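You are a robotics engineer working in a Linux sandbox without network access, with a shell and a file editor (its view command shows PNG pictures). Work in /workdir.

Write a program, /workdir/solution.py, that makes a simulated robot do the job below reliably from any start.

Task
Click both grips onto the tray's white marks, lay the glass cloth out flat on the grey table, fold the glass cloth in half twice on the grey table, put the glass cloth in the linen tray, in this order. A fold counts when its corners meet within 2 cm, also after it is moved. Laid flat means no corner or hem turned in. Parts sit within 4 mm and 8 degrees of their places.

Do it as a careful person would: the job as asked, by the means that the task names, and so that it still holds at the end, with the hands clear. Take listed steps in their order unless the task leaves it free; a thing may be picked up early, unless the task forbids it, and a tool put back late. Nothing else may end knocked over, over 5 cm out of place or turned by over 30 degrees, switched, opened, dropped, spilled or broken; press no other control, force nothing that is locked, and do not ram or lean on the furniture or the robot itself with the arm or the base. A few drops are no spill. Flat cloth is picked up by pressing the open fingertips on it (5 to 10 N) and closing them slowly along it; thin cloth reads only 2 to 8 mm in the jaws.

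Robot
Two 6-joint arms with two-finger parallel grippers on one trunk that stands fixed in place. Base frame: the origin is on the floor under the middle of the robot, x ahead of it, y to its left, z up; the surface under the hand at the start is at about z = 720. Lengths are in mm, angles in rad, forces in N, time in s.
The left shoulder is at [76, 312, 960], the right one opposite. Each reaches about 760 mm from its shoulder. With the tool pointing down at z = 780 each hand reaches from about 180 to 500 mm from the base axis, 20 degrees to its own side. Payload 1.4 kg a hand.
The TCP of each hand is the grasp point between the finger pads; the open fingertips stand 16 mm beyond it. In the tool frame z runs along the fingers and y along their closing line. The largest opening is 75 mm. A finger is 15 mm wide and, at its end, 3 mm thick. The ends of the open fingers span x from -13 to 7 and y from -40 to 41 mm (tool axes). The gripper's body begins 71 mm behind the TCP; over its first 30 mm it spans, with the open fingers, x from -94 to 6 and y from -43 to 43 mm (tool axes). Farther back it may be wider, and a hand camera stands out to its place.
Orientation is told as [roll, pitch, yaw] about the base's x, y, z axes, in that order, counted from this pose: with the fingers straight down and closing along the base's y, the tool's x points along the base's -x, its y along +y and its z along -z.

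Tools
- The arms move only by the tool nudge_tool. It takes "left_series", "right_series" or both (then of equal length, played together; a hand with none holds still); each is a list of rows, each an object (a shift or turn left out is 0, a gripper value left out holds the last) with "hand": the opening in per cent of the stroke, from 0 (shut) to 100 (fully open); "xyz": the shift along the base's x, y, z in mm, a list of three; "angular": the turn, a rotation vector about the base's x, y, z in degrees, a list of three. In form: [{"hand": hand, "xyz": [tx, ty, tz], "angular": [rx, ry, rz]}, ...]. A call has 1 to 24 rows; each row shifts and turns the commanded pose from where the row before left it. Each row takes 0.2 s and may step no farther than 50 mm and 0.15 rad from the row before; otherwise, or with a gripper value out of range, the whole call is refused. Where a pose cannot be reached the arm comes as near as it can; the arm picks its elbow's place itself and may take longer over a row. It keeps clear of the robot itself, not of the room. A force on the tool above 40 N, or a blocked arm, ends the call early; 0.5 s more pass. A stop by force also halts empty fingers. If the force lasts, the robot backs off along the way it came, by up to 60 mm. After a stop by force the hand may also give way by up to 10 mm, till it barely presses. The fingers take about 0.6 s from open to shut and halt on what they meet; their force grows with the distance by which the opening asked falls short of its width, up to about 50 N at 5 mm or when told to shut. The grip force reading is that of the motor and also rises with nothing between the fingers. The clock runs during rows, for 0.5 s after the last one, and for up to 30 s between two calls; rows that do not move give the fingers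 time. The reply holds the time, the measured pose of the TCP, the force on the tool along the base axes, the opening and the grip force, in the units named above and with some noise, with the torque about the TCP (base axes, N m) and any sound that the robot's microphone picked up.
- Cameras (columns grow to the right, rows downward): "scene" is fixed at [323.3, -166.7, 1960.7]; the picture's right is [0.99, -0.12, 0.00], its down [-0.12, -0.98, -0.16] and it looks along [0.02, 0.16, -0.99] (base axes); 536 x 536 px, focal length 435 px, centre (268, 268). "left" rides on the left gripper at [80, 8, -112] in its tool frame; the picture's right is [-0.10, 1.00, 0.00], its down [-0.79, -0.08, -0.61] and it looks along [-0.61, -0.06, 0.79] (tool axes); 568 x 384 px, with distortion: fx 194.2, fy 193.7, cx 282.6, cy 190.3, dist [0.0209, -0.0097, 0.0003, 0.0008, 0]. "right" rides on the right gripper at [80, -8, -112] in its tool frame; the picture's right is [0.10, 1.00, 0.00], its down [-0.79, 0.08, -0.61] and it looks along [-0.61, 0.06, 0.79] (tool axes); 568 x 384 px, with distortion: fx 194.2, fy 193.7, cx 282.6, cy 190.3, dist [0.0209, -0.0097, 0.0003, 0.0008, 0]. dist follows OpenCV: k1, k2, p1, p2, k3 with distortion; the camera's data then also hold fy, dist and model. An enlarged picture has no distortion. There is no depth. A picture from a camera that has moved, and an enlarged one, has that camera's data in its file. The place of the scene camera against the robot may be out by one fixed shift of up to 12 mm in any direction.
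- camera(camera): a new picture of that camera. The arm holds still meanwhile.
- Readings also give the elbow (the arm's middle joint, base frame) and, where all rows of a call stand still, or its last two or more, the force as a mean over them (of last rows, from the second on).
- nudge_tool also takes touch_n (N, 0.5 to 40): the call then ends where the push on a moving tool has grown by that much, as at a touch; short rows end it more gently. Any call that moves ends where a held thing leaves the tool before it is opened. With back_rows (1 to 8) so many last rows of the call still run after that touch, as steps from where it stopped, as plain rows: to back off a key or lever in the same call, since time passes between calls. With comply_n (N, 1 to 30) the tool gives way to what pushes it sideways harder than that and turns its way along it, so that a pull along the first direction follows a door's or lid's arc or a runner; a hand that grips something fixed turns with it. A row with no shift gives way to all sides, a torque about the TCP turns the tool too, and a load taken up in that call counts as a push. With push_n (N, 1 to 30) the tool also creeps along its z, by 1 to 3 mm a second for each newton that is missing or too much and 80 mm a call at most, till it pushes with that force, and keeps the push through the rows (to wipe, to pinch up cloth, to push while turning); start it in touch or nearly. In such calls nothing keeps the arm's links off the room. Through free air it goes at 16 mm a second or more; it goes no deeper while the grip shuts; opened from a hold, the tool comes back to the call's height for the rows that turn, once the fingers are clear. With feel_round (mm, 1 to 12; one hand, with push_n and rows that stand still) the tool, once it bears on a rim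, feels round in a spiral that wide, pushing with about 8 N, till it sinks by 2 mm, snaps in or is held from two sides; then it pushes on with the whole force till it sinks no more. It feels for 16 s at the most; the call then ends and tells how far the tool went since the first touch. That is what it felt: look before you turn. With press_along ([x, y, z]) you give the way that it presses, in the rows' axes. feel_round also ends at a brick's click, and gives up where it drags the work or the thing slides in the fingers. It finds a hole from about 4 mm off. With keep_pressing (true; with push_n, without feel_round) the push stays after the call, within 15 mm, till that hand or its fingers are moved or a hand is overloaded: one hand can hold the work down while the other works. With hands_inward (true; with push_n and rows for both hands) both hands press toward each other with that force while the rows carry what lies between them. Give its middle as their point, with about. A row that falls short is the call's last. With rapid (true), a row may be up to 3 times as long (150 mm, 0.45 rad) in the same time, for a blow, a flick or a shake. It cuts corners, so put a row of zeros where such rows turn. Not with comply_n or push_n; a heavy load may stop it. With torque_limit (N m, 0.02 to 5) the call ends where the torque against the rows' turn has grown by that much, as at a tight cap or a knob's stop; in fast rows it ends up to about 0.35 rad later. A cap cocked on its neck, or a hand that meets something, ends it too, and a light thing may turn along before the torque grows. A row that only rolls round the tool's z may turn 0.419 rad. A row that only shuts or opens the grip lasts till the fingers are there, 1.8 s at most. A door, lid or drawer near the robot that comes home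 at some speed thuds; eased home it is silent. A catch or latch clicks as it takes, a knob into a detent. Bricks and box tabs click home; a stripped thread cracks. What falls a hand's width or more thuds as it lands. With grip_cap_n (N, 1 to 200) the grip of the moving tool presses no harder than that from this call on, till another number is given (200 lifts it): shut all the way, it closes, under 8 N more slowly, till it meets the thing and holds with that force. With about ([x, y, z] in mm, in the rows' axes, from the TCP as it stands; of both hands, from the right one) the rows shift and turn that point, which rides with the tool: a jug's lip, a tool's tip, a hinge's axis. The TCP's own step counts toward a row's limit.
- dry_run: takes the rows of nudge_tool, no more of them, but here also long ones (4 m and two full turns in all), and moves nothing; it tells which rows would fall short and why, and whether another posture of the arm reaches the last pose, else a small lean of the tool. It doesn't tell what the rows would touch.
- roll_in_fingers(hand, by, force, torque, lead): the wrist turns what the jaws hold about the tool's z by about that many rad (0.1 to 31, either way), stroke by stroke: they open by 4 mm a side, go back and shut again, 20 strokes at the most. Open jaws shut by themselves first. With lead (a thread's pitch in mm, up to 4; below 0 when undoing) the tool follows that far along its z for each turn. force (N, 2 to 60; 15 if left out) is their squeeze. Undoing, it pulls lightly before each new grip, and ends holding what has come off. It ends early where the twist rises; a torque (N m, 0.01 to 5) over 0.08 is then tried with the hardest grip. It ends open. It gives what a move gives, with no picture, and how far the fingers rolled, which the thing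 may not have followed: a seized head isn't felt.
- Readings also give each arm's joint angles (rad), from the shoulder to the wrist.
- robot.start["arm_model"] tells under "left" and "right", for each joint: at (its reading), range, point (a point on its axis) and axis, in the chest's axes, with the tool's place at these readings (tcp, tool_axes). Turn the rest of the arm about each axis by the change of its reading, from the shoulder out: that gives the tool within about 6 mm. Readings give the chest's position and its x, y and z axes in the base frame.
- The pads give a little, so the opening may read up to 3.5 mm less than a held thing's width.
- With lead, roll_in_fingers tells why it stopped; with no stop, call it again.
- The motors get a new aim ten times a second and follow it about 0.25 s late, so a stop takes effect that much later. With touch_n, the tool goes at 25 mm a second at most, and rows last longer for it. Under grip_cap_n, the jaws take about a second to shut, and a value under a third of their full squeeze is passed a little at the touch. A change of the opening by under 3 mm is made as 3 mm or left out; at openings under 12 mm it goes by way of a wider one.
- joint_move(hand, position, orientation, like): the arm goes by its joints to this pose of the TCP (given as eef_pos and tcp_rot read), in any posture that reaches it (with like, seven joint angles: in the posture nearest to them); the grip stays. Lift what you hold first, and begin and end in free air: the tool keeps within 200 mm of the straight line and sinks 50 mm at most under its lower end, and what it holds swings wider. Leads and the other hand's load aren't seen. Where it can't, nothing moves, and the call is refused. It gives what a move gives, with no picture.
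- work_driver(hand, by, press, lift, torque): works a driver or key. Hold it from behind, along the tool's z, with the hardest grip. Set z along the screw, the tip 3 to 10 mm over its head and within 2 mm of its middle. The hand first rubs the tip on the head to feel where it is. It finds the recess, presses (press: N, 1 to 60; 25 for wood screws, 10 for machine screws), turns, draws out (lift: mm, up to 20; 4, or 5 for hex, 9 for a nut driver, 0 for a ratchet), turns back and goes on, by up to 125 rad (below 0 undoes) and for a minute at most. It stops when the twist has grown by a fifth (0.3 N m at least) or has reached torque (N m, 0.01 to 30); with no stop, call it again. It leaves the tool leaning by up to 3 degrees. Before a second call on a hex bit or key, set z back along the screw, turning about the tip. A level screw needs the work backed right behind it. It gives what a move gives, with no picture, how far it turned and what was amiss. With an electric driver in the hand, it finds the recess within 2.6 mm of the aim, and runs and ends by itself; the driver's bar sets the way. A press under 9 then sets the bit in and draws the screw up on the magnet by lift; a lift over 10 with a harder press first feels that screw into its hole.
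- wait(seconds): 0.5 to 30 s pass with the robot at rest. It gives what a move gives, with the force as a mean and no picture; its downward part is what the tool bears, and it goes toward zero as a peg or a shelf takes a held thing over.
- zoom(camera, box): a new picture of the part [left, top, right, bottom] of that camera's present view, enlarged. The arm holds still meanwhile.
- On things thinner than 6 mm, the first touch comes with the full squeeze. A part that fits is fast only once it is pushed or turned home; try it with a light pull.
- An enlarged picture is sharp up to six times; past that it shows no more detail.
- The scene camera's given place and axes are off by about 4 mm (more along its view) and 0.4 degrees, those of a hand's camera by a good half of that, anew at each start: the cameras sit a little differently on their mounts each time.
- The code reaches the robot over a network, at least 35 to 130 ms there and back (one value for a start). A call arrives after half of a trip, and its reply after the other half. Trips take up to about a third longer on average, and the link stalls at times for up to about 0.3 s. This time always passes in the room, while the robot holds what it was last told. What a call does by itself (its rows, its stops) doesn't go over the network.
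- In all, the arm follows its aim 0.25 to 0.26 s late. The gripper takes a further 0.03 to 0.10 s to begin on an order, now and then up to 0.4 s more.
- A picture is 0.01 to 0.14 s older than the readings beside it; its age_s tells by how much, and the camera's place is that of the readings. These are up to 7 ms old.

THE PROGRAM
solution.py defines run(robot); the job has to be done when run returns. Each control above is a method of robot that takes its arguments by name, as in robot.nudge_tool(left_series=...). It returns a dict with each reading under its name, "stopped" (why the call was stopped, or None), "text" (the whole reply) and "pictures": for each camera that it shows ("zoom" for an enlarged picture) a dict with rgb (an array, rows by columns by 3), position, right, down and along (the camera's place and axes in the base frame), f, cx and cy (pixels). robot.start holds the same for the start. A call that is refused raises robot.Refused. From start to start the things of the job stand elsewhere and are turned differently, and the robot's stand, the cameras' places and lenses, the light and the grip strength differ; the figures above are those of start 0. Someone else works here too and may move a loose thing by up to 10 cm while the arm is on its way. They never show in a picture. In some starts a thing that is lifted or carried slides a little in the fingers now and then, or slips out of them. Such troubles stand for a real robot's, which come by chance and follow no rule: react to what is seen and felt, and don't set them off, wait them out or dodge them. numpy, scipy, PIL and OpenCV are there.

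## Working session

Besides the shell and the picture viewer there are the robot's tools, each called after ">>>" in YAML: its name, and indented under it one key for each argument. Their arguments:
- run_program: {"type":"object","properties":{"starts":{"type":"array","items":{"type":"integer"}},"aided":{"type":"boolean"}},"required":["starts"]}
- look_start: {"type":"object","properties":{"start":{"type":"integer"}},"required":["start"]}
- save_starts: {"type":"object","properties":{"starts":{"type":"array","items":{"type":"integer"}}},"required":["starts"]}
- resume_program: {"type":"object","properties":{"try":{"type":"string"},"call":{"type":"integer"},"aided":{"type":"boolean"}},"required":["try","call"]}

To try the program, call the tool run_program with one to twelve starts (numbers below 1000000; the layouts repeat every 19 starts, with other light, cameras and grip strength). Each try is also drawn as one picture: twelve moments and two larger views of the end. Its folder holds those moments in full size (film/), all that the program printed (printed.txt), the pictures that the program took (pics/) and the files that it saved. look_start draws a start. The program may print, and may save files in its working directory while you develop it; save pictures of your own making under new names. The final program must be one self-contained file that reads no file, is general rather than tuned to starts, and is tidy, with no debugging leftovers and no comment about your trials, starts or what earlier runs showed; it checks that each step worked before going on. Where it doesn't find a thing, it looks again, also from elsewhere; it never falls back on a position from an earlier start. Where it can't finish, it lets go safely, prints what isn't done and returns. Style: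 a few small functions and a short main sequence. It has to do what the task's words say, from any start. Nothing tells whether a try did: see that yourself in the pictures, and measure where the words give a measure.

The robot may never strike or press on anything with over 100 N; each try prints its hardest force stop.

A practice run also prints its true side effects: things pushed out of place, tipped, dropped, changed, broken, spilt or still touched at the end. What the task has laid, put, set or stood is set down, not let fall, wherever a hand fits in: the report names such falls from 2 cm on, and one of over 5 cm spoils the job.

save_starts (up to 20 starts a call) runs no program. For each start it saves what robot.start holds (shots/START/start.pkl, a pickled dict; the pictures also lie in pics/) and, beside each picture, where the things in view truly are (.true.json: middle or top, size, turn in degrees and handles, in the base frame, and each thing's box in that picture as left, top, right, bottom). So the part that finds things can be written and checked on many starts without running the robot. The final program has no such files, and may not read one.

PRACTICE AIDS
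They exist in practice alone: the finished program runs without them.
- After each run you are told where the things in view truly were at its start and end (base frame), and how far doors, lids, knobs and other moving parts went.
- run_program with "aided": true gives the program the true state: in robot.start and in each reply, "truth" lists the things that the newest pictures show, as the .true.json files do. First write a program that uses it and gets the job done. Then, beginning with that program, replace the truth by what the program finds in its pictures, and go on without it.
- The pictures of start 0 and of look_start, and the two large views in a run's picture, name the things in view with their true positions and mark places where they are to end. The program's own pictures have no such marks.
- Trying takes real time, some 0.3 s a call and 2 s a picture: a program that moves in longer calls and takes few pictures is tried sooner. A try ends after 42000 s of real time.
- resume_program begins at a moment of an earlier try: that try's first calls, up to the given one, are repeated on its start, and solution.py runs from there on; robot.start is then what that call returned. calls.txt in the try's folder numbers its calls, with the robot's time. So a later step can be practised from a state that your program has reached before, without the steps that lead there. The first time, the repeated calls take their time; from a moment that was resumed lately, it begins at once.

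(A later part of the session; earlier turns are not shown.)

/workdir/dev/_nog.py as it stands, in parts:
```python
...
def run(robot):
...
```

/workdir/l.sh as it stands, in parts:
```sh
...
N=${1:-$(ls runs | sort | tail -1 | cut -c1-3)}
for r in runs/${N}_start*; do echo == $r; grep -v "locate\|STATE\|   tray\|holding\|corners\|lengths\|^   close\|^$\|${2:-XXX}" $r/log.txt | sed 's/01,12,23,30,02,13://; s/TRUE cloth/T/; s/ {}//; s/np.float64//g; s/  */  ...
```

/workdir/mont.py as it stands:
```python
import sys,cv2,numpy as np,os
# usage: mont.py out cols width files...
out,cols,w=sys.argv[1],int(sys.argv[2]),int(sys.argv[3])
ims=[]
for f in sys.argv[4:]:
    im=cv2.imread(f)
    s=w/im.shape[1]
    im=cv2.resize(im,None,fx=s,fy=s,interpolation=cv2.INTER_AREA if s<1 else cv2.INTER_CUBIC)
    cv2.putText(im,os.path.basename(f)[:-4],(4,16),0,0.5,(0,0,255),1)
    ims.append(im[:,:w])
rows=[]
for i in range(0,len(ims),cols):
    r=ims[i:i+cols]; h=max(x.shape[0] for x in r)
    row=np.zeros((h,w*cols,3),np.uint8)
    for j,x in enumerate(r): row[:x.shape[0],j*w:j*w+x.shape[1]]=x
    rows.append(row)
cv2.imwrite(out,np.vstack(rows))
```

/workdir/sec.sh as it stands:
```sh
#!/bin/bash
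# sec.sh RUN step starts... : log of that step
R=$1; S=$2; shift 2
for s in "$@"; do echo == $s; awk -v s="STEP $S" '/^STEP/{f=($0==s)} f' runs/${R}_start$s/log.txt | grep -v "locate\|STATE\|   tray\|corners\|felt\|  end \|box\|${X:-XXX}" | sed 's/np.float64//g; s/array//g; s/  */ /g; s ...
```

>>> run_program:
  starts: [61,63,64,65,67,68,70,71,72,73,74,75]
  aided: true

```text
start 61: the program ran to its end; ended at 231 s after 230 calls; force stops 0; side effects: none; picture: runs/158_start61/film.png
truly, at the start (base frame, mm): linen tray middle [390.0, 259.0, 740.0], turned -89.0 degrees; tray grip middle [339.0, 278.0, 736.0], turned -89.0 degrees; tray grip middle [440.0, 240.0, 736.0], turned -89.0 degrees; glass cloth middle [439.0, -268.0, 738.0], its own corners [[384.0, -154.0, 721.0], [526.0, -178.0, 721.0], [432.0, -300.0, 743.0], [275.0, -360.0, 722.0]], 30% lying open; grey table top [547.0, -61.0, 720.0], turned -90.0 degrees; linen tray top [390.0, 259.0, 725.0], turned 1.0 degrees
truly, at the end (base frame, mm): linen tray middle [609.0, 285.0, 740.0], turned -92.0 degrees; tray grip middle [560.0, 307.0, 736.0], turned -92.0 degrees; tray grip middle [658.0, 263.0, 736.0], turned -92.0 degrees; glass cloth middle [452.0, -139.0, 721.0], its own corners [[292.0, 115.0, 721.0], [625.0, 95.0, 721.0], [602.0, -395.0, 721.0], [304.0, -307.0, 721.0]], 96% lying open; grey table top [547.0, -61.0, 720.0], turned -90.0 degrees; linen tray top [609.0, 285.0, 725.0], turned -2.0 degrees
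FAILED the cloth is not folded in the tray

start 63: the program ran to its end; ended at 244 s after 224 calls; force stops 0; side effects: none; picture: runs/158_start63/film.png
truly, at the start (base frame, mm): linen tray middle [392.0, 369.0, 740.0], turned -91.0 degrees; tray grip middle [343.0, 390.0, 736.0], turned -91.0 degrees; tray grip middle [442.0, 348.0, 736.0], turned -91.0 degrees; glass cloth middle [439.0, -168.0, 738.0], its own corners [[384.0, -54.0, 721.0], [526.0, -78.0, 721.0], [432.0, -200.0, 743.0], [275.0, -260.0, 722.0]], 30% lying open; grey table top [547.0, 39.0, 720.0], turned -90.0 degrees; linen tray top [392.0, 369.0, 725.0], turned -1.0 degrees
truly, at the end (base frame, mm): linen tray middle [636.0, 377.0, 740.0], turned -90.0 degrees; tray grip middle [586.0, 397.0, 736.0], turned -90.0 degrees; tray grip middle [685.0, 356.0, 736.0], turned -90.0 degrees; glass cloth middle [455.0, -71.0, 722.0], its own corners [[284.0, 171.0, 721.0], [617.0, 171.0, 721.0], [612.0, -319.0, 721.0], [316.0, -270.0, 721.0]], 97% lying open; grey table top [547.0, 39.0, 720.0], turned -90.0 degrees; linen tray top [636.0, 377.0, 725.0], turned 0.0 degrees
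FAILED the cloth is not folded in the tray

start 64: the program ran to its end; ended at 569 s after 583 calls; force stops 0; side effects: none; picture: runs/158_start64/film.png
truly, at the start (base frame, mm): linen tray middle [392.0, 319.0, 740.0], turned -91.0 degrees; tray grip middle [343.0, 340.0, 736.0], turned -91.0 degrees; tray grip middle [442.0, 298.0, 736.0], turned -91.0 degrees; glass cloth middle [439.0, -218.0, 738.0], its own corners [[384.0, -104.0, 721.0], [526.0, -128.0, 721.0], [432.0, -250.0, 743.0], [275.0, -310.0, 722.0]], 30% lying open; grey table top [547.0, -11.0, 720.0], turned -90.0 degrees; linen tray top [392.0, 319.0, 725.0], turned -1.0 degrees
truly, at the end (base frame, mm): linen tray middle [608.0, 342.0, 740.0], turned -91.0 degrees; tray grip middle [558.0, 363.0, 736.0], turned -91.0 degrees; tray grip middle [657.0, 321.0, 736.0], turned -91.0 degrees; glass cloth middle [343.0, 380.0, 723.0], its own corners [[248.0, 490.0, 710.0], [255.0, 487.0, 708.0], [268.0, 430.0, 729.0], [265.0, 436.0, 744.0]], 25% lying open; grey table top [547.0, -11.0, 720.0], turned -90.0 degrees; linen tray top [608.0, 342.0, 725.0], turned -1.0 degrees
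FAILED the cloth is not folded in the tray

start 65: the program ran to its end; ended at 455 s after 402 calls; force stops 0; side effects: none; picture: runs/158_start65/film.png
truly, at the start (base frame, mm): linen tray middle [446.0, 254.0, 740.0], turned -87.0 degrees; tray grip middle [395.0, 271.0, 736.0], turned -87.0 degrees; tray grip middle [497.0, 237.0, 736.0], turned -87.0 degrees; glass cloth middle [489.0, -268.0, 738.0], its own corners [[434.0, -154.0, 721.0], [576.0, -178.0, 721.0], [482.0, -300.0, 743.0], [325.0, -360.0, 722.0]], 30% lying open; grey table top [597.0, -61.0, 720.0], turned -90.0 degrees; linen tray top [446.0, 254.0, 725.0], turned 3.0 degrees
truly, at the end (base frame, mm): linen tray middle [449.0, 260.0, 740.0], turned -86.0 degrees; glass cloth middle [427.0, 266.0, 741.0], its own corners [[554.0, 353.0, 726.0], [348.0, 228.0, 731.0], [552.0, 348.0, 731.0], [552.0, 356.0, 730.0]], 24% lying open; grey table top [597.0, -61.0, 720.0], turned -90.0 degrees; linen tray top [449.0, 260.0, 725.0], turned 4.0 degrees

start 67: the program ran to its end; ended at 216 s after 207 calls; force stops 0; side effects: none; picture: runs/158_start67/film.png
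truly, at the start (base frame, mm): linen tray middle [401.0, 353.0, 740.0], turned -92.0 degrees; tray grip middle [352.0, 375.0, 736.0], turned -92.0 degrees; tray grip middle [450.0, 331.0, 736.0], turned -92.0 degrees; glass cloth middle [439.0, -168.0, 738.0], its own corners [[384.0, -54.0, 721.0], [526.0, -78.0, 721.0], [432.0, -200.0, 743.0], [275.0, -260.0, 722.0]], 30% lying open; grey table top [547.0, 39.0, 720.0], turned -90.0 degrees; linen tray top [401.0, 353.0, 725.0], turned -2.0 degrees
truly, at the end (base frame, mm): linen tray middle [626.0, 379.0, 740.0], turned -90.0 degrees; tray grip middle [577.0, 399.0, 736.0], turned -90.0 degrees; tray grip middle [676.0, 358.0, 736.0], turned -90.0 degrees; glass cloth middle [449.0, -55.0, 721.0], its own corners [[282.0, 193.0, 721.0], [616.0, 183.0, 721.0], [604.0, -307.0, 721.0], [309.0, -258.0, 721.0]], 97% lying open; grey table top [547.0, 39.0, 720.0], turned -90.0 degrees; linen tray top [626.0, 379.0, 725.0], turned 0.0 degrees
FAILED the cloth is not folded in the tray

start 68: the program ran to its end; ended at 253 s after 243 calls; force stops 0; side effects: none; picture: runs/158_start68/film.png
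truly, at the start (base frame, mm): linen tray middle [392.0, 298.0, 740.0], turned -86.0 degrees; tray grip middle [341.0, 314.0, 736.0], turned -86.0 degrees; tray grip middle [443.0, 281.0, 736.0], turned -86.0 degrees; glass cloth middle [439.0, -218.0, 738.0], its own corners [[384.0, -104.0, 721.0], [526.0, -128.0, 721.0], [432.0, -250.0, 743.0], [275.0, -310.0, 722.0]], 30% lying open; grey table top [547.0, -11.0, 720.0], turned -90.0 degrees; linen tray top [392.0, 298.0, 725.0], turned 4.0 degrees
truly, at the end (base frame, mm): linen tray middle [609.0, 341.0, 740.0], turned -91.0 degrees; tray grip middle [560.0, 362.0, 736.0], turned -91.0 degrees; tray grip middle [659.0, 320.0, 736.0], turned -91.0 degrees; glass cloth middle [450.0, -88.0, 722.0], its own corners [[284.0, 137.0, 721.0], [613.0, 153.0, 721.0], [607.0, -340.0, 721.0], [311.0, -270.0, 730.0]], 95% lying open; grey table top [547.0, -11.0, 720.0], turned -90.0 degrees; linen tray top [609.0, 341.0, 725.0], turned -1.0 degrees
FAILED the cloth is not folded in the tray

start 70: the program ran to its end; ended at 269 s after 259 calls; force stops 0; side effects: none; picture: runs/158_start70/film.png
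truly, at the start (base frame, mm): linen tray middle [394.0, 358.0, 740.0], turned -94.0 degrees; tray grip middle [346.0, 382.0, 736.0], turned -94.0 degrees; tray grip middle [443.0, 335.0, 736.0], turned -94.0 degrees; glass cloth middle [439.0, -168.0, 738.0], its own corners [[384.0, -54.0, 721.0], [526.0, -78.0, 721.0], [432.0, -200.0, 743.0], [275.0, -260.0, 722.0]], 30% lying open; grey table top [547.0, 39.0, 720.0], turned -90.0 degrees; linen tray top [394.0, 358.0, 725.0], turned -4.0 degrees
truly, at the end (base frame, mm): linen tray middle [620.0, 390.0, 740.0], turned -92.0 degrees; tray grip middle [571.0, 412.0, 736.0], turned -92.0 degrees; tray grip middle [670.0, 369.0, 736.0], turned -92.0 degrees; glass cloth middle [426.0, -22.0, 722.0], its own corners [[258.0, 209.0, 721.0], [594.0, 214.0, 721.0], [565.0, -277.0, 721.0], [270.0, -177.0, 729.0]], 91% lying open; grey table top [547.0, 39.0, 720.0], turned -90.0 degrees; linen tray top [620.0, 390.0, 725.0], turned -2.0 degrees
FAILED the cloth is not folded in the tray

start 71: the program ran to its end; ended at 450 s after 430 calls; force stops 0; side effects: none; picture: runs/158_start71/film.png
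truly, at the start (base frame, mm): linen tray middle [449.0, 234.0, 740.0], turned -84.0 degrees; tray grip middle [398.0, 249.0, 736.0], turned -84.0 degrees; tray grip middle [501.0, 220.0, 736.0], turned -84.0 degrees; glass cloth middle [489.0, -268.0, 738.0], its own corners [[434.0, -154.0, 721.0], [576.0, -178.0, 721.0], [482.0, -300.0, 743.0], [325.0, -360.0, 722.0]], 30% lying open; grey table top [597.0, -61.0, 720.0], turned -90.0 degrees; linen tray top [449.0, 234.0, 725.0], turned 6.0 degrees
truly, at the end (base frame, mm): linen tray middle [458.0, 241.0, 740.0], turned -82.0 degrees; glass cloth middle [446.0, 243.0, 741.0], its own corners [[555.0, 348.0, 726.0], [361.0, 200.0, 745.0], [557.0, 345.0, 729.0], [558.0, 347.0, 727.0]], 23% lying open; grey table top [597.0, -61.0, 720.0], turned -90.0 degrees; linen tray top [458.0, 241.0, 725.0], turned 8.0 degrees

start 72: the program ran to its end; ended at 471 s after 432 calls; force stops 0; side effects: none; picture: runs/158_start72/film.png
truly, at the start (base frame, mm): linen tray middle [442.0, 255.0, 740.0], turned -89.0 degrees; tray grip middle [392.0, 273.0, 736.0], turned -89.0 degrees; tray grip middle [493.0, 236.0, 736.0], turned -89.0 degrees; glass cloth middle [489.0, -268.0, 738.0], its own corners [[434.0, -154.0, 721.0], [576.0, -178.0, 721.0], [482.0, -300.0, 743.0], [325.0, -360.0, 722.0]], 30% lying open; grey table top [597.0, -61.0, 720.0], turned -90.0 degrees; linen tray top [442.0, 255.0, 725.0], turned 1.0 degrees
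truly, at the end (base frame, mm): linen tray middle [450.0, 260.0, 740.0], turned -86.0 degrees; glass cloth middle [478.0, 266.0, 741.0], its own corners [[606.0, 334.0, 726.0], [437.0, 202.0, 726.0], [603.0, 353.0, 735.0], [605.0, 345.0, 726.0]], 25% lying open; grey table top [597.0, -61.0, 720.0], turned -90.0 degrees; linen tray top [450.0, 260.0, 725.0], turned 4.0 degrees

start 73: the program ran to its end; ended at 512 s after 475 calls; force stops 0; side effects: none; picture: runs/158_start73/film.png
truly, at the start (base frame, mm): linen tray middle [400.0, 364.0, 740.0], turned -94.0 degrees; tray grip middle [352.0, 388.0, 736.0], turned -94.0 degrees; tray grip middle [448.0, 340.0, 736.0], turned -94.0 degrees; glass cloth middle [439.0, -168.0, 738.0], its own corners [[384.0, -54.0, 721.0], [526.0, -78.0, 721.0], [432.0, -200.0, 743.0], [275.0, -260.0, 722.0]], 30% lying open; grey table top [547.0, 39.0, 720.0], turned -90.0 degrees; linen tray top [400.0, 364.0, 725.0], turned -4.0 degrees
truly, at the end (base frame, mm): linen tray middle [409.0, 367.0, 740.0], turned -92.0 degrees; glass cloth middle [462.0, 378.0, 737.0], its own corners [[561.0, 444.0, 726.0], [548.0, 423.0, 726.0], [579.0, 437.0, 764.0], [571.0, 434.0, 726.0]], 23% lying open; grey table top [547.0, 39.0, 720.0], turned -90.0 degrees; linen tray top [409.0, 367.0, 725.0], turned -2.0 degrees

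start 74: the program ran to its end; ended at 473 s after 432 calls; force stops 0; side effects: none; picture: runs/158_start74/film.png
truly, at the start (base frame, mm): linen tray middle [397.0, 372.0, 740.0], turned -91.0 degrees; tray grip middle [348.0, 393.0, 736.0], turned -91.0 degrees; tray grip middle [447.0, 351.0, 736.0], turned -91.0 degrees; glass cloth middle [439.0, -168.0, 738.0], its own corners [[384.0, -54.0, 721.0], [526.0, -78.0, 721.0], [432.0, -200.0, 743.0], [275.0, -260.0, 722.0]], 30% lying open; grey table top [547.0, 39.0, 720.0], turned -90.0 degrees; linen tray top [397.0, 372.0, 725.0], turned -1.0 degrees
truly, at the end (base frame, mm): linen tray middle [402.0, 380.0, 740.0], turned -90.0 degrees; glass cloth middle [447.0, 397.0, 736.0], its own corners [[562.0, 454.0, 736.0], [544.0, 431.0, 726.0], [560.0, 470.0, 739.0], [557.0, 485.0, 727.0]], 24% lying open; grey table top [547.0, 39.0, 720.0], turned -90.0 degrees; linen tray top [402.0, 380.0, 725.0], turned 0.0 degrees

start 75: the program ran to its end; ended at 436 s after 393 calls; force stops 0; side effects: none; picture: runs/158_start75/film.png
truly, at the start (base frame, mm): linen tray middle [442.0, 273.0, 740.0], turned -90.0 degrees; tray grip middle [392.0, 293.0, 736.0], turned -90.0 degrees; tray grip middle [492.0, 253.0, 736.0], turned -90.0 degrees; glass cloth middle [489.0, -268.0, 738.0], its own corners [[434.0, -154.0, 721.0], [576.0, -178.0, 721.0], [482.0, -300.0, 743.0], [325.0, -360.0, 722.0]], 30% lying open; grey table top [597.0, -61.0, 720.0], turned -90.0 degrees; linen tray top [442.0, 273.0, 725.0], turned 0.0 degrees
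truly, at the end (base frame, mm): linen tray middle [448.0, 279.0, 740.0], turned -89.0 degrees; glass cloth middle [467.0, 290.0, 736.0], its own corners [[583.0, 366.0, 728.0], [582.0, 363.0, 726.0], [584.0, 364.0, 731.0], [585.0, 367.0, 729.0]], 24% lying open; grey table top [597.0, -61.0, 720.0], turned -90.0 degrees; linen tray top [448.0, 279.0, 725.0], turned 1.0 degrees
```

```bash
cd /workdir; ./st.py 158 | cut -c1-520; for s in 64 65 71 72 73 74 75; do echo == $s; grep VAR runs/158_start$s/log.txt | sed 's/  */ /g; s/\[ /[/g'| awk '{$1=""; printf "%s\n", $0}' | paste - - | cut -c1-150; done
```

```text
158_start61 t 211.7 grips ; spread 0.41 h63 ; spread w2.6 w2.2 0.96 h21 ; spread w2.7 w2.1 0.96 h23
158_start63 t 224.8 grips ; spread 0.4 h64 ; spread w1.7 w2.5 0.95 h19 ; spread w3.5 !the corner is no longer there. 0.97 h22
158_start64 t 543.2 grips ; spread 0.4 h65 ; spread w1.8 w2.9 0.95 h27 ; spread w2.6 w2.6 0.97 h14 ; fold1 w2.1 w2.1 w2.1 [-7,1,1][-8,3,6] 7/10 ; fold2 w4.2 [-10,51,-29][-7,65,-8] 60/66|7/27|68/58 ; uncurl [-12,58,-22][-9,62,-7] 63/63|5/17|65/62 ; slide [-18,50,-35][-17,54,-19] 64/60|5/19|63/61 ; stow w2.6 !the fingers do not hold all four layers. [-17,54,-33][-15,57,-20] 66/62|7/17|66/63 ; stow w2.6 !the fingers do not hold all four layers. [-17,54,-34][-15,56,-21] 66/62|7/17|66/63 ; stow w2.6 !the fingers do not 
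158_start65 t 430.1 grips ; spread 0.41 h63 ; spread w2.1 w2.7 0.98 h16 ; fold1 w2.1 w2.1 [-12,4,0][-12,5,2] 13/13 ; fold2 w4.5 [1,5,-5][0,7,-17] 7/18|12/18|23/14 ; uncurl [-1,4,-12][1,-1,-8] 13/8|12/11|14/16 ; slide [2,-1,-10][2,-7,-12] 10/14|13/12|16/18 ; stow w3.0 [2,-3,-3][-216,-99,1] 5/238|242/8|7/241 ; home [2,-3,-4][-204,-120,0] 5/237|241/8|7/241
158_start67 t 196.1 grips ; spread 0.41 h63 ; spread w1.9 w2.7 0.97 h20 ; spread w3.8 !the corner is no longer there. 0.97 h19
158_start68 t 241.9 grips ; spread 0.41 h56 ; spread w2.4 w2.1 0.96 h21 ; spread w3.0 w2.6 0.95 h20
158_start70 t 249.9 grips ; spread 0.4 h66 ; spread w2.7 w2.7 0.96 h26 ; spread w3.7 w3.7 w3.1 !the corner is no longer there. 0.91 h28
158_start71 t 412.0 grips ; spread 0.42 h55 ; spread w2.6 w2.2 0.98 h12 ; fold1 w2.2 w2.2 [-22,22,0][-8,4,1] 31/9 ; fold2 w4.1 [-6,7,-14][10,-11,-15] 17/21|30/7|22/25 ; uncurl [-8,2,-7][10,-18,-7] 11/22|31/6|16/25 ; slide [-8,-8,-15][5,-27,-13] 19/30|27/5|22/31 ; stow w3.6 [-2,2,-1][-218,-109,17] 3/244|245/3|5/246 ; home [-3,1,-1][-196,-145,16] 3/244|245/3|5/246
158_start72 t 449.9 grips ; spread 0.42 h55 ; spread w2.7 w6.8 w2.1 0.97 h14 ; fold1 w2.3 w2.7 [-8,1,0][-6,4,1] 8/7 ; fold2 w3.6 [-15,3,-9][-6,38,-36] 18/53|8/44|54/12 ; uncurl [-14,2,-3][-4,2,-6] 14/7|8/5|13/8 ; slide [-13,-18,-14][-3,-18,-19] 26/26|7/6|27/25 ; stow w3.4 [0,-12,0][-180,-133,-9] 12/224|213/12|22/220 ; home [1,-11,0][-166,-151,-9] 11/225|214/12|21/221
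158_start73 t 488.2 grips ; spread 0.39 h66 ; spread w0.0 w2.7 w2.7 1.0 h8 ; fold1 w2.0 w2.0 [-21,21,0][-5,2,2] 30/6 ; fold2 w4.1 [-8,47,-31][8,41,-14] 57/44|29/23|64/43 ; uncurl [-11,0,-6][5,-16,-14] 13/22|29/10|21/24 ; slide [-8,-16,-6][2,-33,-6] 19/34|20/10|28/29 ; stow w6.5 !the fingers do not hold all four layers. [-6,-15,-4][9,-30,-3] 17/31|22/7|23/29 ; stow w7.1 !the fingers do not hold all four layers. [-1,-19,-10][18,-37,-16] 21/44|19/16|34/34 ; stow w6.1 [-11,10,0][-31,-14,-38] 15/51|25/39|43/26 ; home [-
158_start74 t 451.2 grips ; spread 0.4 h64 ; spread w0.0 w2.2 w2.6 0.98 h7 ; fold1 w2.2 w2.2 [-18,13,1][-17,-1,0] 22/17 ; fold2 w4.1 [16,-3,2][15,-15,-7] 16/22|22/20|6/38 ; uncurl [14,-2,0][16,-17,-7] 14/24|24/18|8/37 ; slide [15,-2,-2][14,-24,-2] 15/28|25/17|7/37 ; stow w5.5 [5,-31,8][-17,-39,-14] 32/45|31/19|17/56 ; home [5,-31,9][-16,-39,-13] 33/44|31/19|16/56
158_start75 t 411.8 grips ; spread 0.42 h61 ; spread w2.6 w2.6 0.99 h8 ; fold1 w2.2 w2.2 [-3,2,2][-9,5,1] 4/10 ; fold2 w6.2 [1,8,-1][-4,7,-7] 8/11|5/9|13/7 ; uncurl [1,5,-2][-4,-2,-5] 5/7|5/9|8/6 ; slide [0,2,-6][-4,-7,-11] 6/14|8/8|11/10 ; stow w3.8 [-2,-1,-1][-1,-1,-5] 2/5|4/4|4/6 ; home [-2,-1,-1][-2,-1,-5] 2/5|4/4|4/6
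== 64
 V0 [-9 1 1] [1 7 16] [351 173 722] [360 -316 737]	 hang [-28 6 -1] [-20 4 9] [252 174 748] [253 -315 751]
 low [-5 2 1] [-3 6 11] [354 175 722] [354 -316 732]	 hang [-24 5 0] [-24 5 7] [246 177 749] [239 -313 751]
 mid [-9 2 1] [-6 6 10] [354 175 722] [355 -316 731]	 hang [-16 4 -1] [-26 4 7] [253 176 750] [243 -314 750]
 back [-8 1 1] [-8 4 6] [355 175 722] [354 -317 727]	 hang [-20 5 0] [-24 3 5] [251 177 750] [239 -315 749]
== 65
 V0 [-18 4 0] [-10 7 5] [355 125 721] [361 -368 726]	 hang [-33 6 -2] [-11 9 -2] [252 123 747] [263 -363 738]
 low [-14 5 0] [-13 3 4] [357 124 721] [360 -372 725]	 hang [-23 6 -2] [-3 7 -1] [255 125 746] [266 -364 736]
 mid [-13 5 0] [-15 4 2] [359 126 721] [361 -370 723]	 hang [-17 4 -2] [-3 6 -1] [262 124 747] [266 -366 738]
 back [-12 6 0] [-14 5 2] [354 125 721] [359 -371 723]	 hang [-18 6 -2] [-7 6 -2] [259 124 744] [263 -367 740]
== 71
 V0 [-23 20 1] [-6 6 3] [345 116 722] [336 -375 724]	 hang [-32 19 -14] [-12 7 -1] [232 119 747] [232 -368 735]
 low [-19 20 0] [-8 5 3] [344 117 721] [334 -376 724]	 hang [-36 19 -14] [-8 7 -2] [230 118 747] [241 -368 735]
 mid [-21 20 0] [-8 6 3] [344 115 721] [337 -377 724]	 hang [-28 20 -13] [-6 6 -2] [231 120 746] [240 -369 733]
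 back [-21 21 0] [-7 4 0] [342 117 721] [336 -378 721]	 hang [-24 18 -12] [-2 7 -2] [235 121 747] [244 -368 734]
== 72
 V0 [-7 0 1] [-2 8 7] [348 118 722] [350 -370 728]	 hang [-18 0 -2] [-12 7 2] [250 123 742] [254 -362 737]
 low [-9 1 0] [-5 7 7] [347 118 721] [349 -372 728]	 hang [-16 2 -2] [-9 6 3] [254 125 745] [252 -363 735]
 mid [-7 0 1] [-5 7 6] [348 116 722] [352 -374 727]	 hang [-17 0 -2] [-10 6 2] [253 123 744] [258 -365 737]
 back [-6 1 1] [-6 6 0] [350 117 722] [349 -375 721]	 hang [-15 2 -2] [-10 3 2] [259 122 744] [256 -369 737]
== 73
 V0 [-20 21 1] [-6 2 3] [360 196 722] [357 -299 724]	 hang [-32 19 -13] [-9 1 1] [259 192 742] [257 -299 739]
 low [-23 20 0] [-10 2 3] [360 196 721] [357 -299 724]	 hang [-23 17 -13] [-5 1 0] [264 194 743] [257 -299 740]
 mid [-25 20 0] [-9 2 2] [360 196 721] [359 -299 723]	 hang [-20 19 -13] [-6 2 0] [270 193 743] [255 -299 738]
 back [-24 21 0] [-9 2 1] [360 197 721] [358 -299 722]	 hang [-21 17 -13] [-5 1 0] [267 196 745] [263 -297 738]
== 74
 V0 [-3 -7 2] [-18 2 1] [348 185 723] [355 -302 722]	 hang [-28 -3 3] [-17 -1 -1] [243 189 751] [255 -298 740]
 low [-31 4 5] [-20 2 2] [349 183 726] [353 -302 723]	 hang [-27 1 -7] [-17 0 -1] [252 192 750] [249 -297 743]
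 mid [-24 14 10] [-13 1 2] [349 185 731] [361 -302 723]	 hang [-33 7 -12] [-18 -1 -2] [245 193 749] [248 -297 741]
 back [-17 13 1] [-19 0 1] [347 188 722] [354 -303 722]	 hang [-23 9 -14] [-17 -2 -2] [247 190 747] [254 -300 743]
== 75
 V0 [-5 5 2] [-13 6 3] [357 118 723] [361 -375 724]	 hang [-28 4 0] [-4 8 -4] [248 121 748] [266 -365 734]
 low [-5 4 1] [-13 7 3] [357 117 722] [363 -375 724]	 hang [-34 5 1] [-5 7 -3] [251 122 747] [267 -365 732]
 mid [-4 3 2] [-13 7 3] [357 115 723] [367 -377 724]	 hang [-31 4 1] [-4 8 -3] [248 121 749] [270 -365 733]
 back [-3 2 2] [-10 5 0] [359 116 723] [365 -377 721]	 hang [-26 3 2] [-3 8 -3] [252 122 748] [273 -365 731]
```

```bash
cd /workdir
python3 - <<'EOF'
import glob,subprocess
fs=[]
for s in (61,63,68,70,73,75):
    p=sorted(glob.glob(f'/workdir/runs/158_start{s}/d[0-9]*.png'))
    c=[i for i,x in enumerate(p) if x.endswith('_cloth.png')]
    q=[x for x in p[c[1]+1:c[2]+1] if 'peek' in x or 'cloth' in x]
    q=q[-10:]; fs+=q[:3]+[q[5]]+q[7:]
subprocess.run(['python3','mont.py','m.png','7','280',*fs],cwd='/workdir')
EOF
for s in 61 63 68 70 73 75; do ./sec.sh 158 spread $s | grep "==\|peek pi\|peek op\|T \[" | sed -n '1p;3,8p' | cut -c1-140; done
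```

```text
== 61
 peek pinched [2.6] [[292, -344, 757]] c0 [351 -20 721] 0-3 [ 70 327 -5] 1-2 [ 97 152 -10] 0-1 [-182 122 0] 3-2 [-155 -53 -5]
 peek pinched [2.2] [[358, -47, 753]] c0 [344 -36 725] 0-3 [ 51 294 4] 1-2 [ 99 152 -10] 0-1 [-191 106 3] 3-2 [-143 -36 -11]
 peek opened [[300, 100, 737], [301, -351, 737]] c0 [287 131 732] 0-3 [-13 427 11] 1-2 [ 16 486 0] 0-1 [-332 15 11] 3-2 [-303 74 0]
 T [[287, 139, 721], [620, 118, 721], [602, -367, 721], [294, -292, 721]] 0.96 741.0  [333.7 485.3 317. 431.1 596. 523.8] {}
 peek pinched [2.7] [[289, -294, 758]] c0 [275 124 722] 0-3 [-17 417 -3] 1-2 [ 11 490 0] 0-1 [-334 6 1] 3-2 [-306 79 4]
 peek pinched [2.1] [[279, 97, 756]] c0 [274 105 726] 0-3 [-20 386 5] 1-2 [ 15 490 0] 0-1 [-333 -20 5] 3-2 [-298 84 0]
== 63
 peek pinched [1.7] [[273, -248, 758]] c0 [371 72 721] 0-3 [ 76 340 -2] 1-2 [107 136 -12] 0-1 [-172 130 0] 3-2 [-141 -74 -10]
 peek pinched [2.5] [[351, 44, 753]] c0 [363 53 722] 0-3 [ 61 309 1] 1-2 [106 141 -11] 0-1 [-179 106 1] 3-2 [-134 -62 -11]
 peek opened [[298, 182, 737], [297, -278, 736]] c0 [303 171 721] 0-3 [-21 427 1] 1-2 [ 19 491 0] 0-1 [-331 -7 0] 3-2 [-291 57 -1]
 T [[300, 176, 721], [633, 178, 721], [616, -313, 721], [317, -258, 721]] 0.95 739.0  [333. 491.3 304. 434.3 582.2 538.5] {}
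 peek pinched [3.5] [[288, -234, 755]] c0 [284 171 721] 0-3 [-33 411 -9] 1-2 [ 10 492 0] 0-1 [-333 0 0] 3-2 [-290 81 9]
 peek opened [[292, -250, 738]] c0 [284 171 721] 0-3 [-38 441 1] 1-2 [ 7 490 0] 0-1 [-333 0 0] 3-2 [-288 49 -1]
== 68
 peek pinched [2.4] [[296, -300, 757]] c0 [348 26 721] 0-3 [ 63 333 -2] 1-2 [ 96 148 -11] 0-1 [-185 122 0] 3-2 [-152 -63 -9]
 peek pinched [2.1] [[353, -9, 757]] c0 [340 0 724] 0-3 [ 48 292 3] 1-2 [ 98 148 -10] 0-1 [-195 95 3] 3-2 [-145 -49 -10]
 peek opened [[307, 155, 737], [307, -303, 737]] c0 [285 185 721] 0-3 [-22 441 0] 1-2 [ 9 485 1] 0-1 [-331 22 -1] 3-2 [-300 66 0]
 T [[283, 183, 721], [615, 166, 722], [606, -319, 721], [303, -253, 721]] 0.96 741.0  [332.4 485.1 310.1 436.5 596.9 522.4] {}
 peek pinched [3.0] [[302, -255, 756]] c0 [269 165 721] 0-3 [-41 417 -25] 1-2 [ -1 489 1] 0-1 [-333 0 -1] 3-2 [-293 72 25]
 peek pinched [2.6] [[293, 132, 758]] c0 [274 139 725] 0-3 [-36 372 -16] 1-2 [ 6 489 1] 0-1 [-328 -31 3] 3-2 [-286 86 20]
== 70
 peek pinched [2.7] [[267, -264, 756]] c0 [362 70 721] 0-3 [ 84 319 -5] 1-2 [103 142 -13] 0-1 [-176 124 0] 3-2 [-157 -53 -8]
 peek pinched [2.7] [[360, 19, 755]] c0 [357 52 727] 0-3 [ 68 285 6] 1-2 [103 145 -12] 0-1 [-181 102 6] 3-2 [-146 -38 -12]
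 peek opened [[295, 193, 737], [297, -268, 737]] c0 [284 237 720] 0-3 [-28 436 -1] 1-2 [ -6 484 1] 0-1 [-332 11 -2] 3-2 [-310 59 0]
 T [[283, 239, 721], [616, 229, 722], [620, -255, 721], [308, -194, 721]] 0.96 746.0  [333.2 484. 317.9 433.7 598. 523.3] {}
 peek pinched [3.7] [[282, -217, 757]] c0 [262 202 721] 0-3 [-51 398 -24] 1-2 [-15 493 0] 0-1 [-334 -26 0] 3-2 [-298 69 24]
 peek opened [[284, -220, 738]] c0 [262 202 721] 0-3 [-45 399 -8] 1-2 [-15 494 0] 0-1 [-334 -26 0] 3-2 [-304 69 8]
== 73
 peek pinched [0.0] [[280, -242, 758]] c0 [364 69 721] 0-3 [ 98 342 -1] 1-2 [103 137 -13] 0-1 [-175 127 0] 3-2 [-170 -78 -12]
 peek pinched [2.7] [[276, -252, 759]] c0 [364 69 721] 0-3 [ 90 329 -9] 1-2 [103 137 -12] 0-1 [-175 127 0] 3-2 [-162 -65 -3]
 peek pinched [2.7] [[360, 37, 754]] c0 [363 36 736] 0-3 [ 77 280 13] 1-2 [105 139 -12] 0-1 [-178 92 15] 3-2 [-150 -49 -10]
 peek opened [[298, 180, 739], [295, -272, 737]] c0 [292 191 725] 0-3 [ -7 497 4] 1-2 [-10 488 1] 0-1 [-327 -4 3] 3-2 [-330 -13 0]
 T [[287, 192, 721], [619, 195, 722], [629, -293, 721], [296, -297, 722]] 1.0 728.0  [332. 488.1 333. 489.1 593.5 588.6] {}
== 75
 peek pinched [2.6] [[320, -362, 756]] c0 [379 -18 721] 0-3 [ 50 331 -3] 1-2 [ 92 154 -9] 0-1 [-197 123 0] 3-2 [-155 -54 -6]
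 peek pinched [2.6] [[376, -50, 751]] c0 [381 -37 721] 0-3 [ 43 299 0] 1-2 [ 92 154 -9] 0-1 [-195 104 -1] 3-2 [-146 -41 -10]
 peek opened [[299, 105, 738], [297, -372, 736]] c0 [291 139 721] 0-3 [ 0 493 -1] 1-2 [ -3 483 1] 0-1 [-331 16 -1] 3-2 [-334 6 1]
 T [[289, 138, 721], [622, 126, 722], [623, -358, 721], [289, -351, 722]] 0.99 728.0  [333.2 484. 334.1 489. 598. 581.7] {}
```

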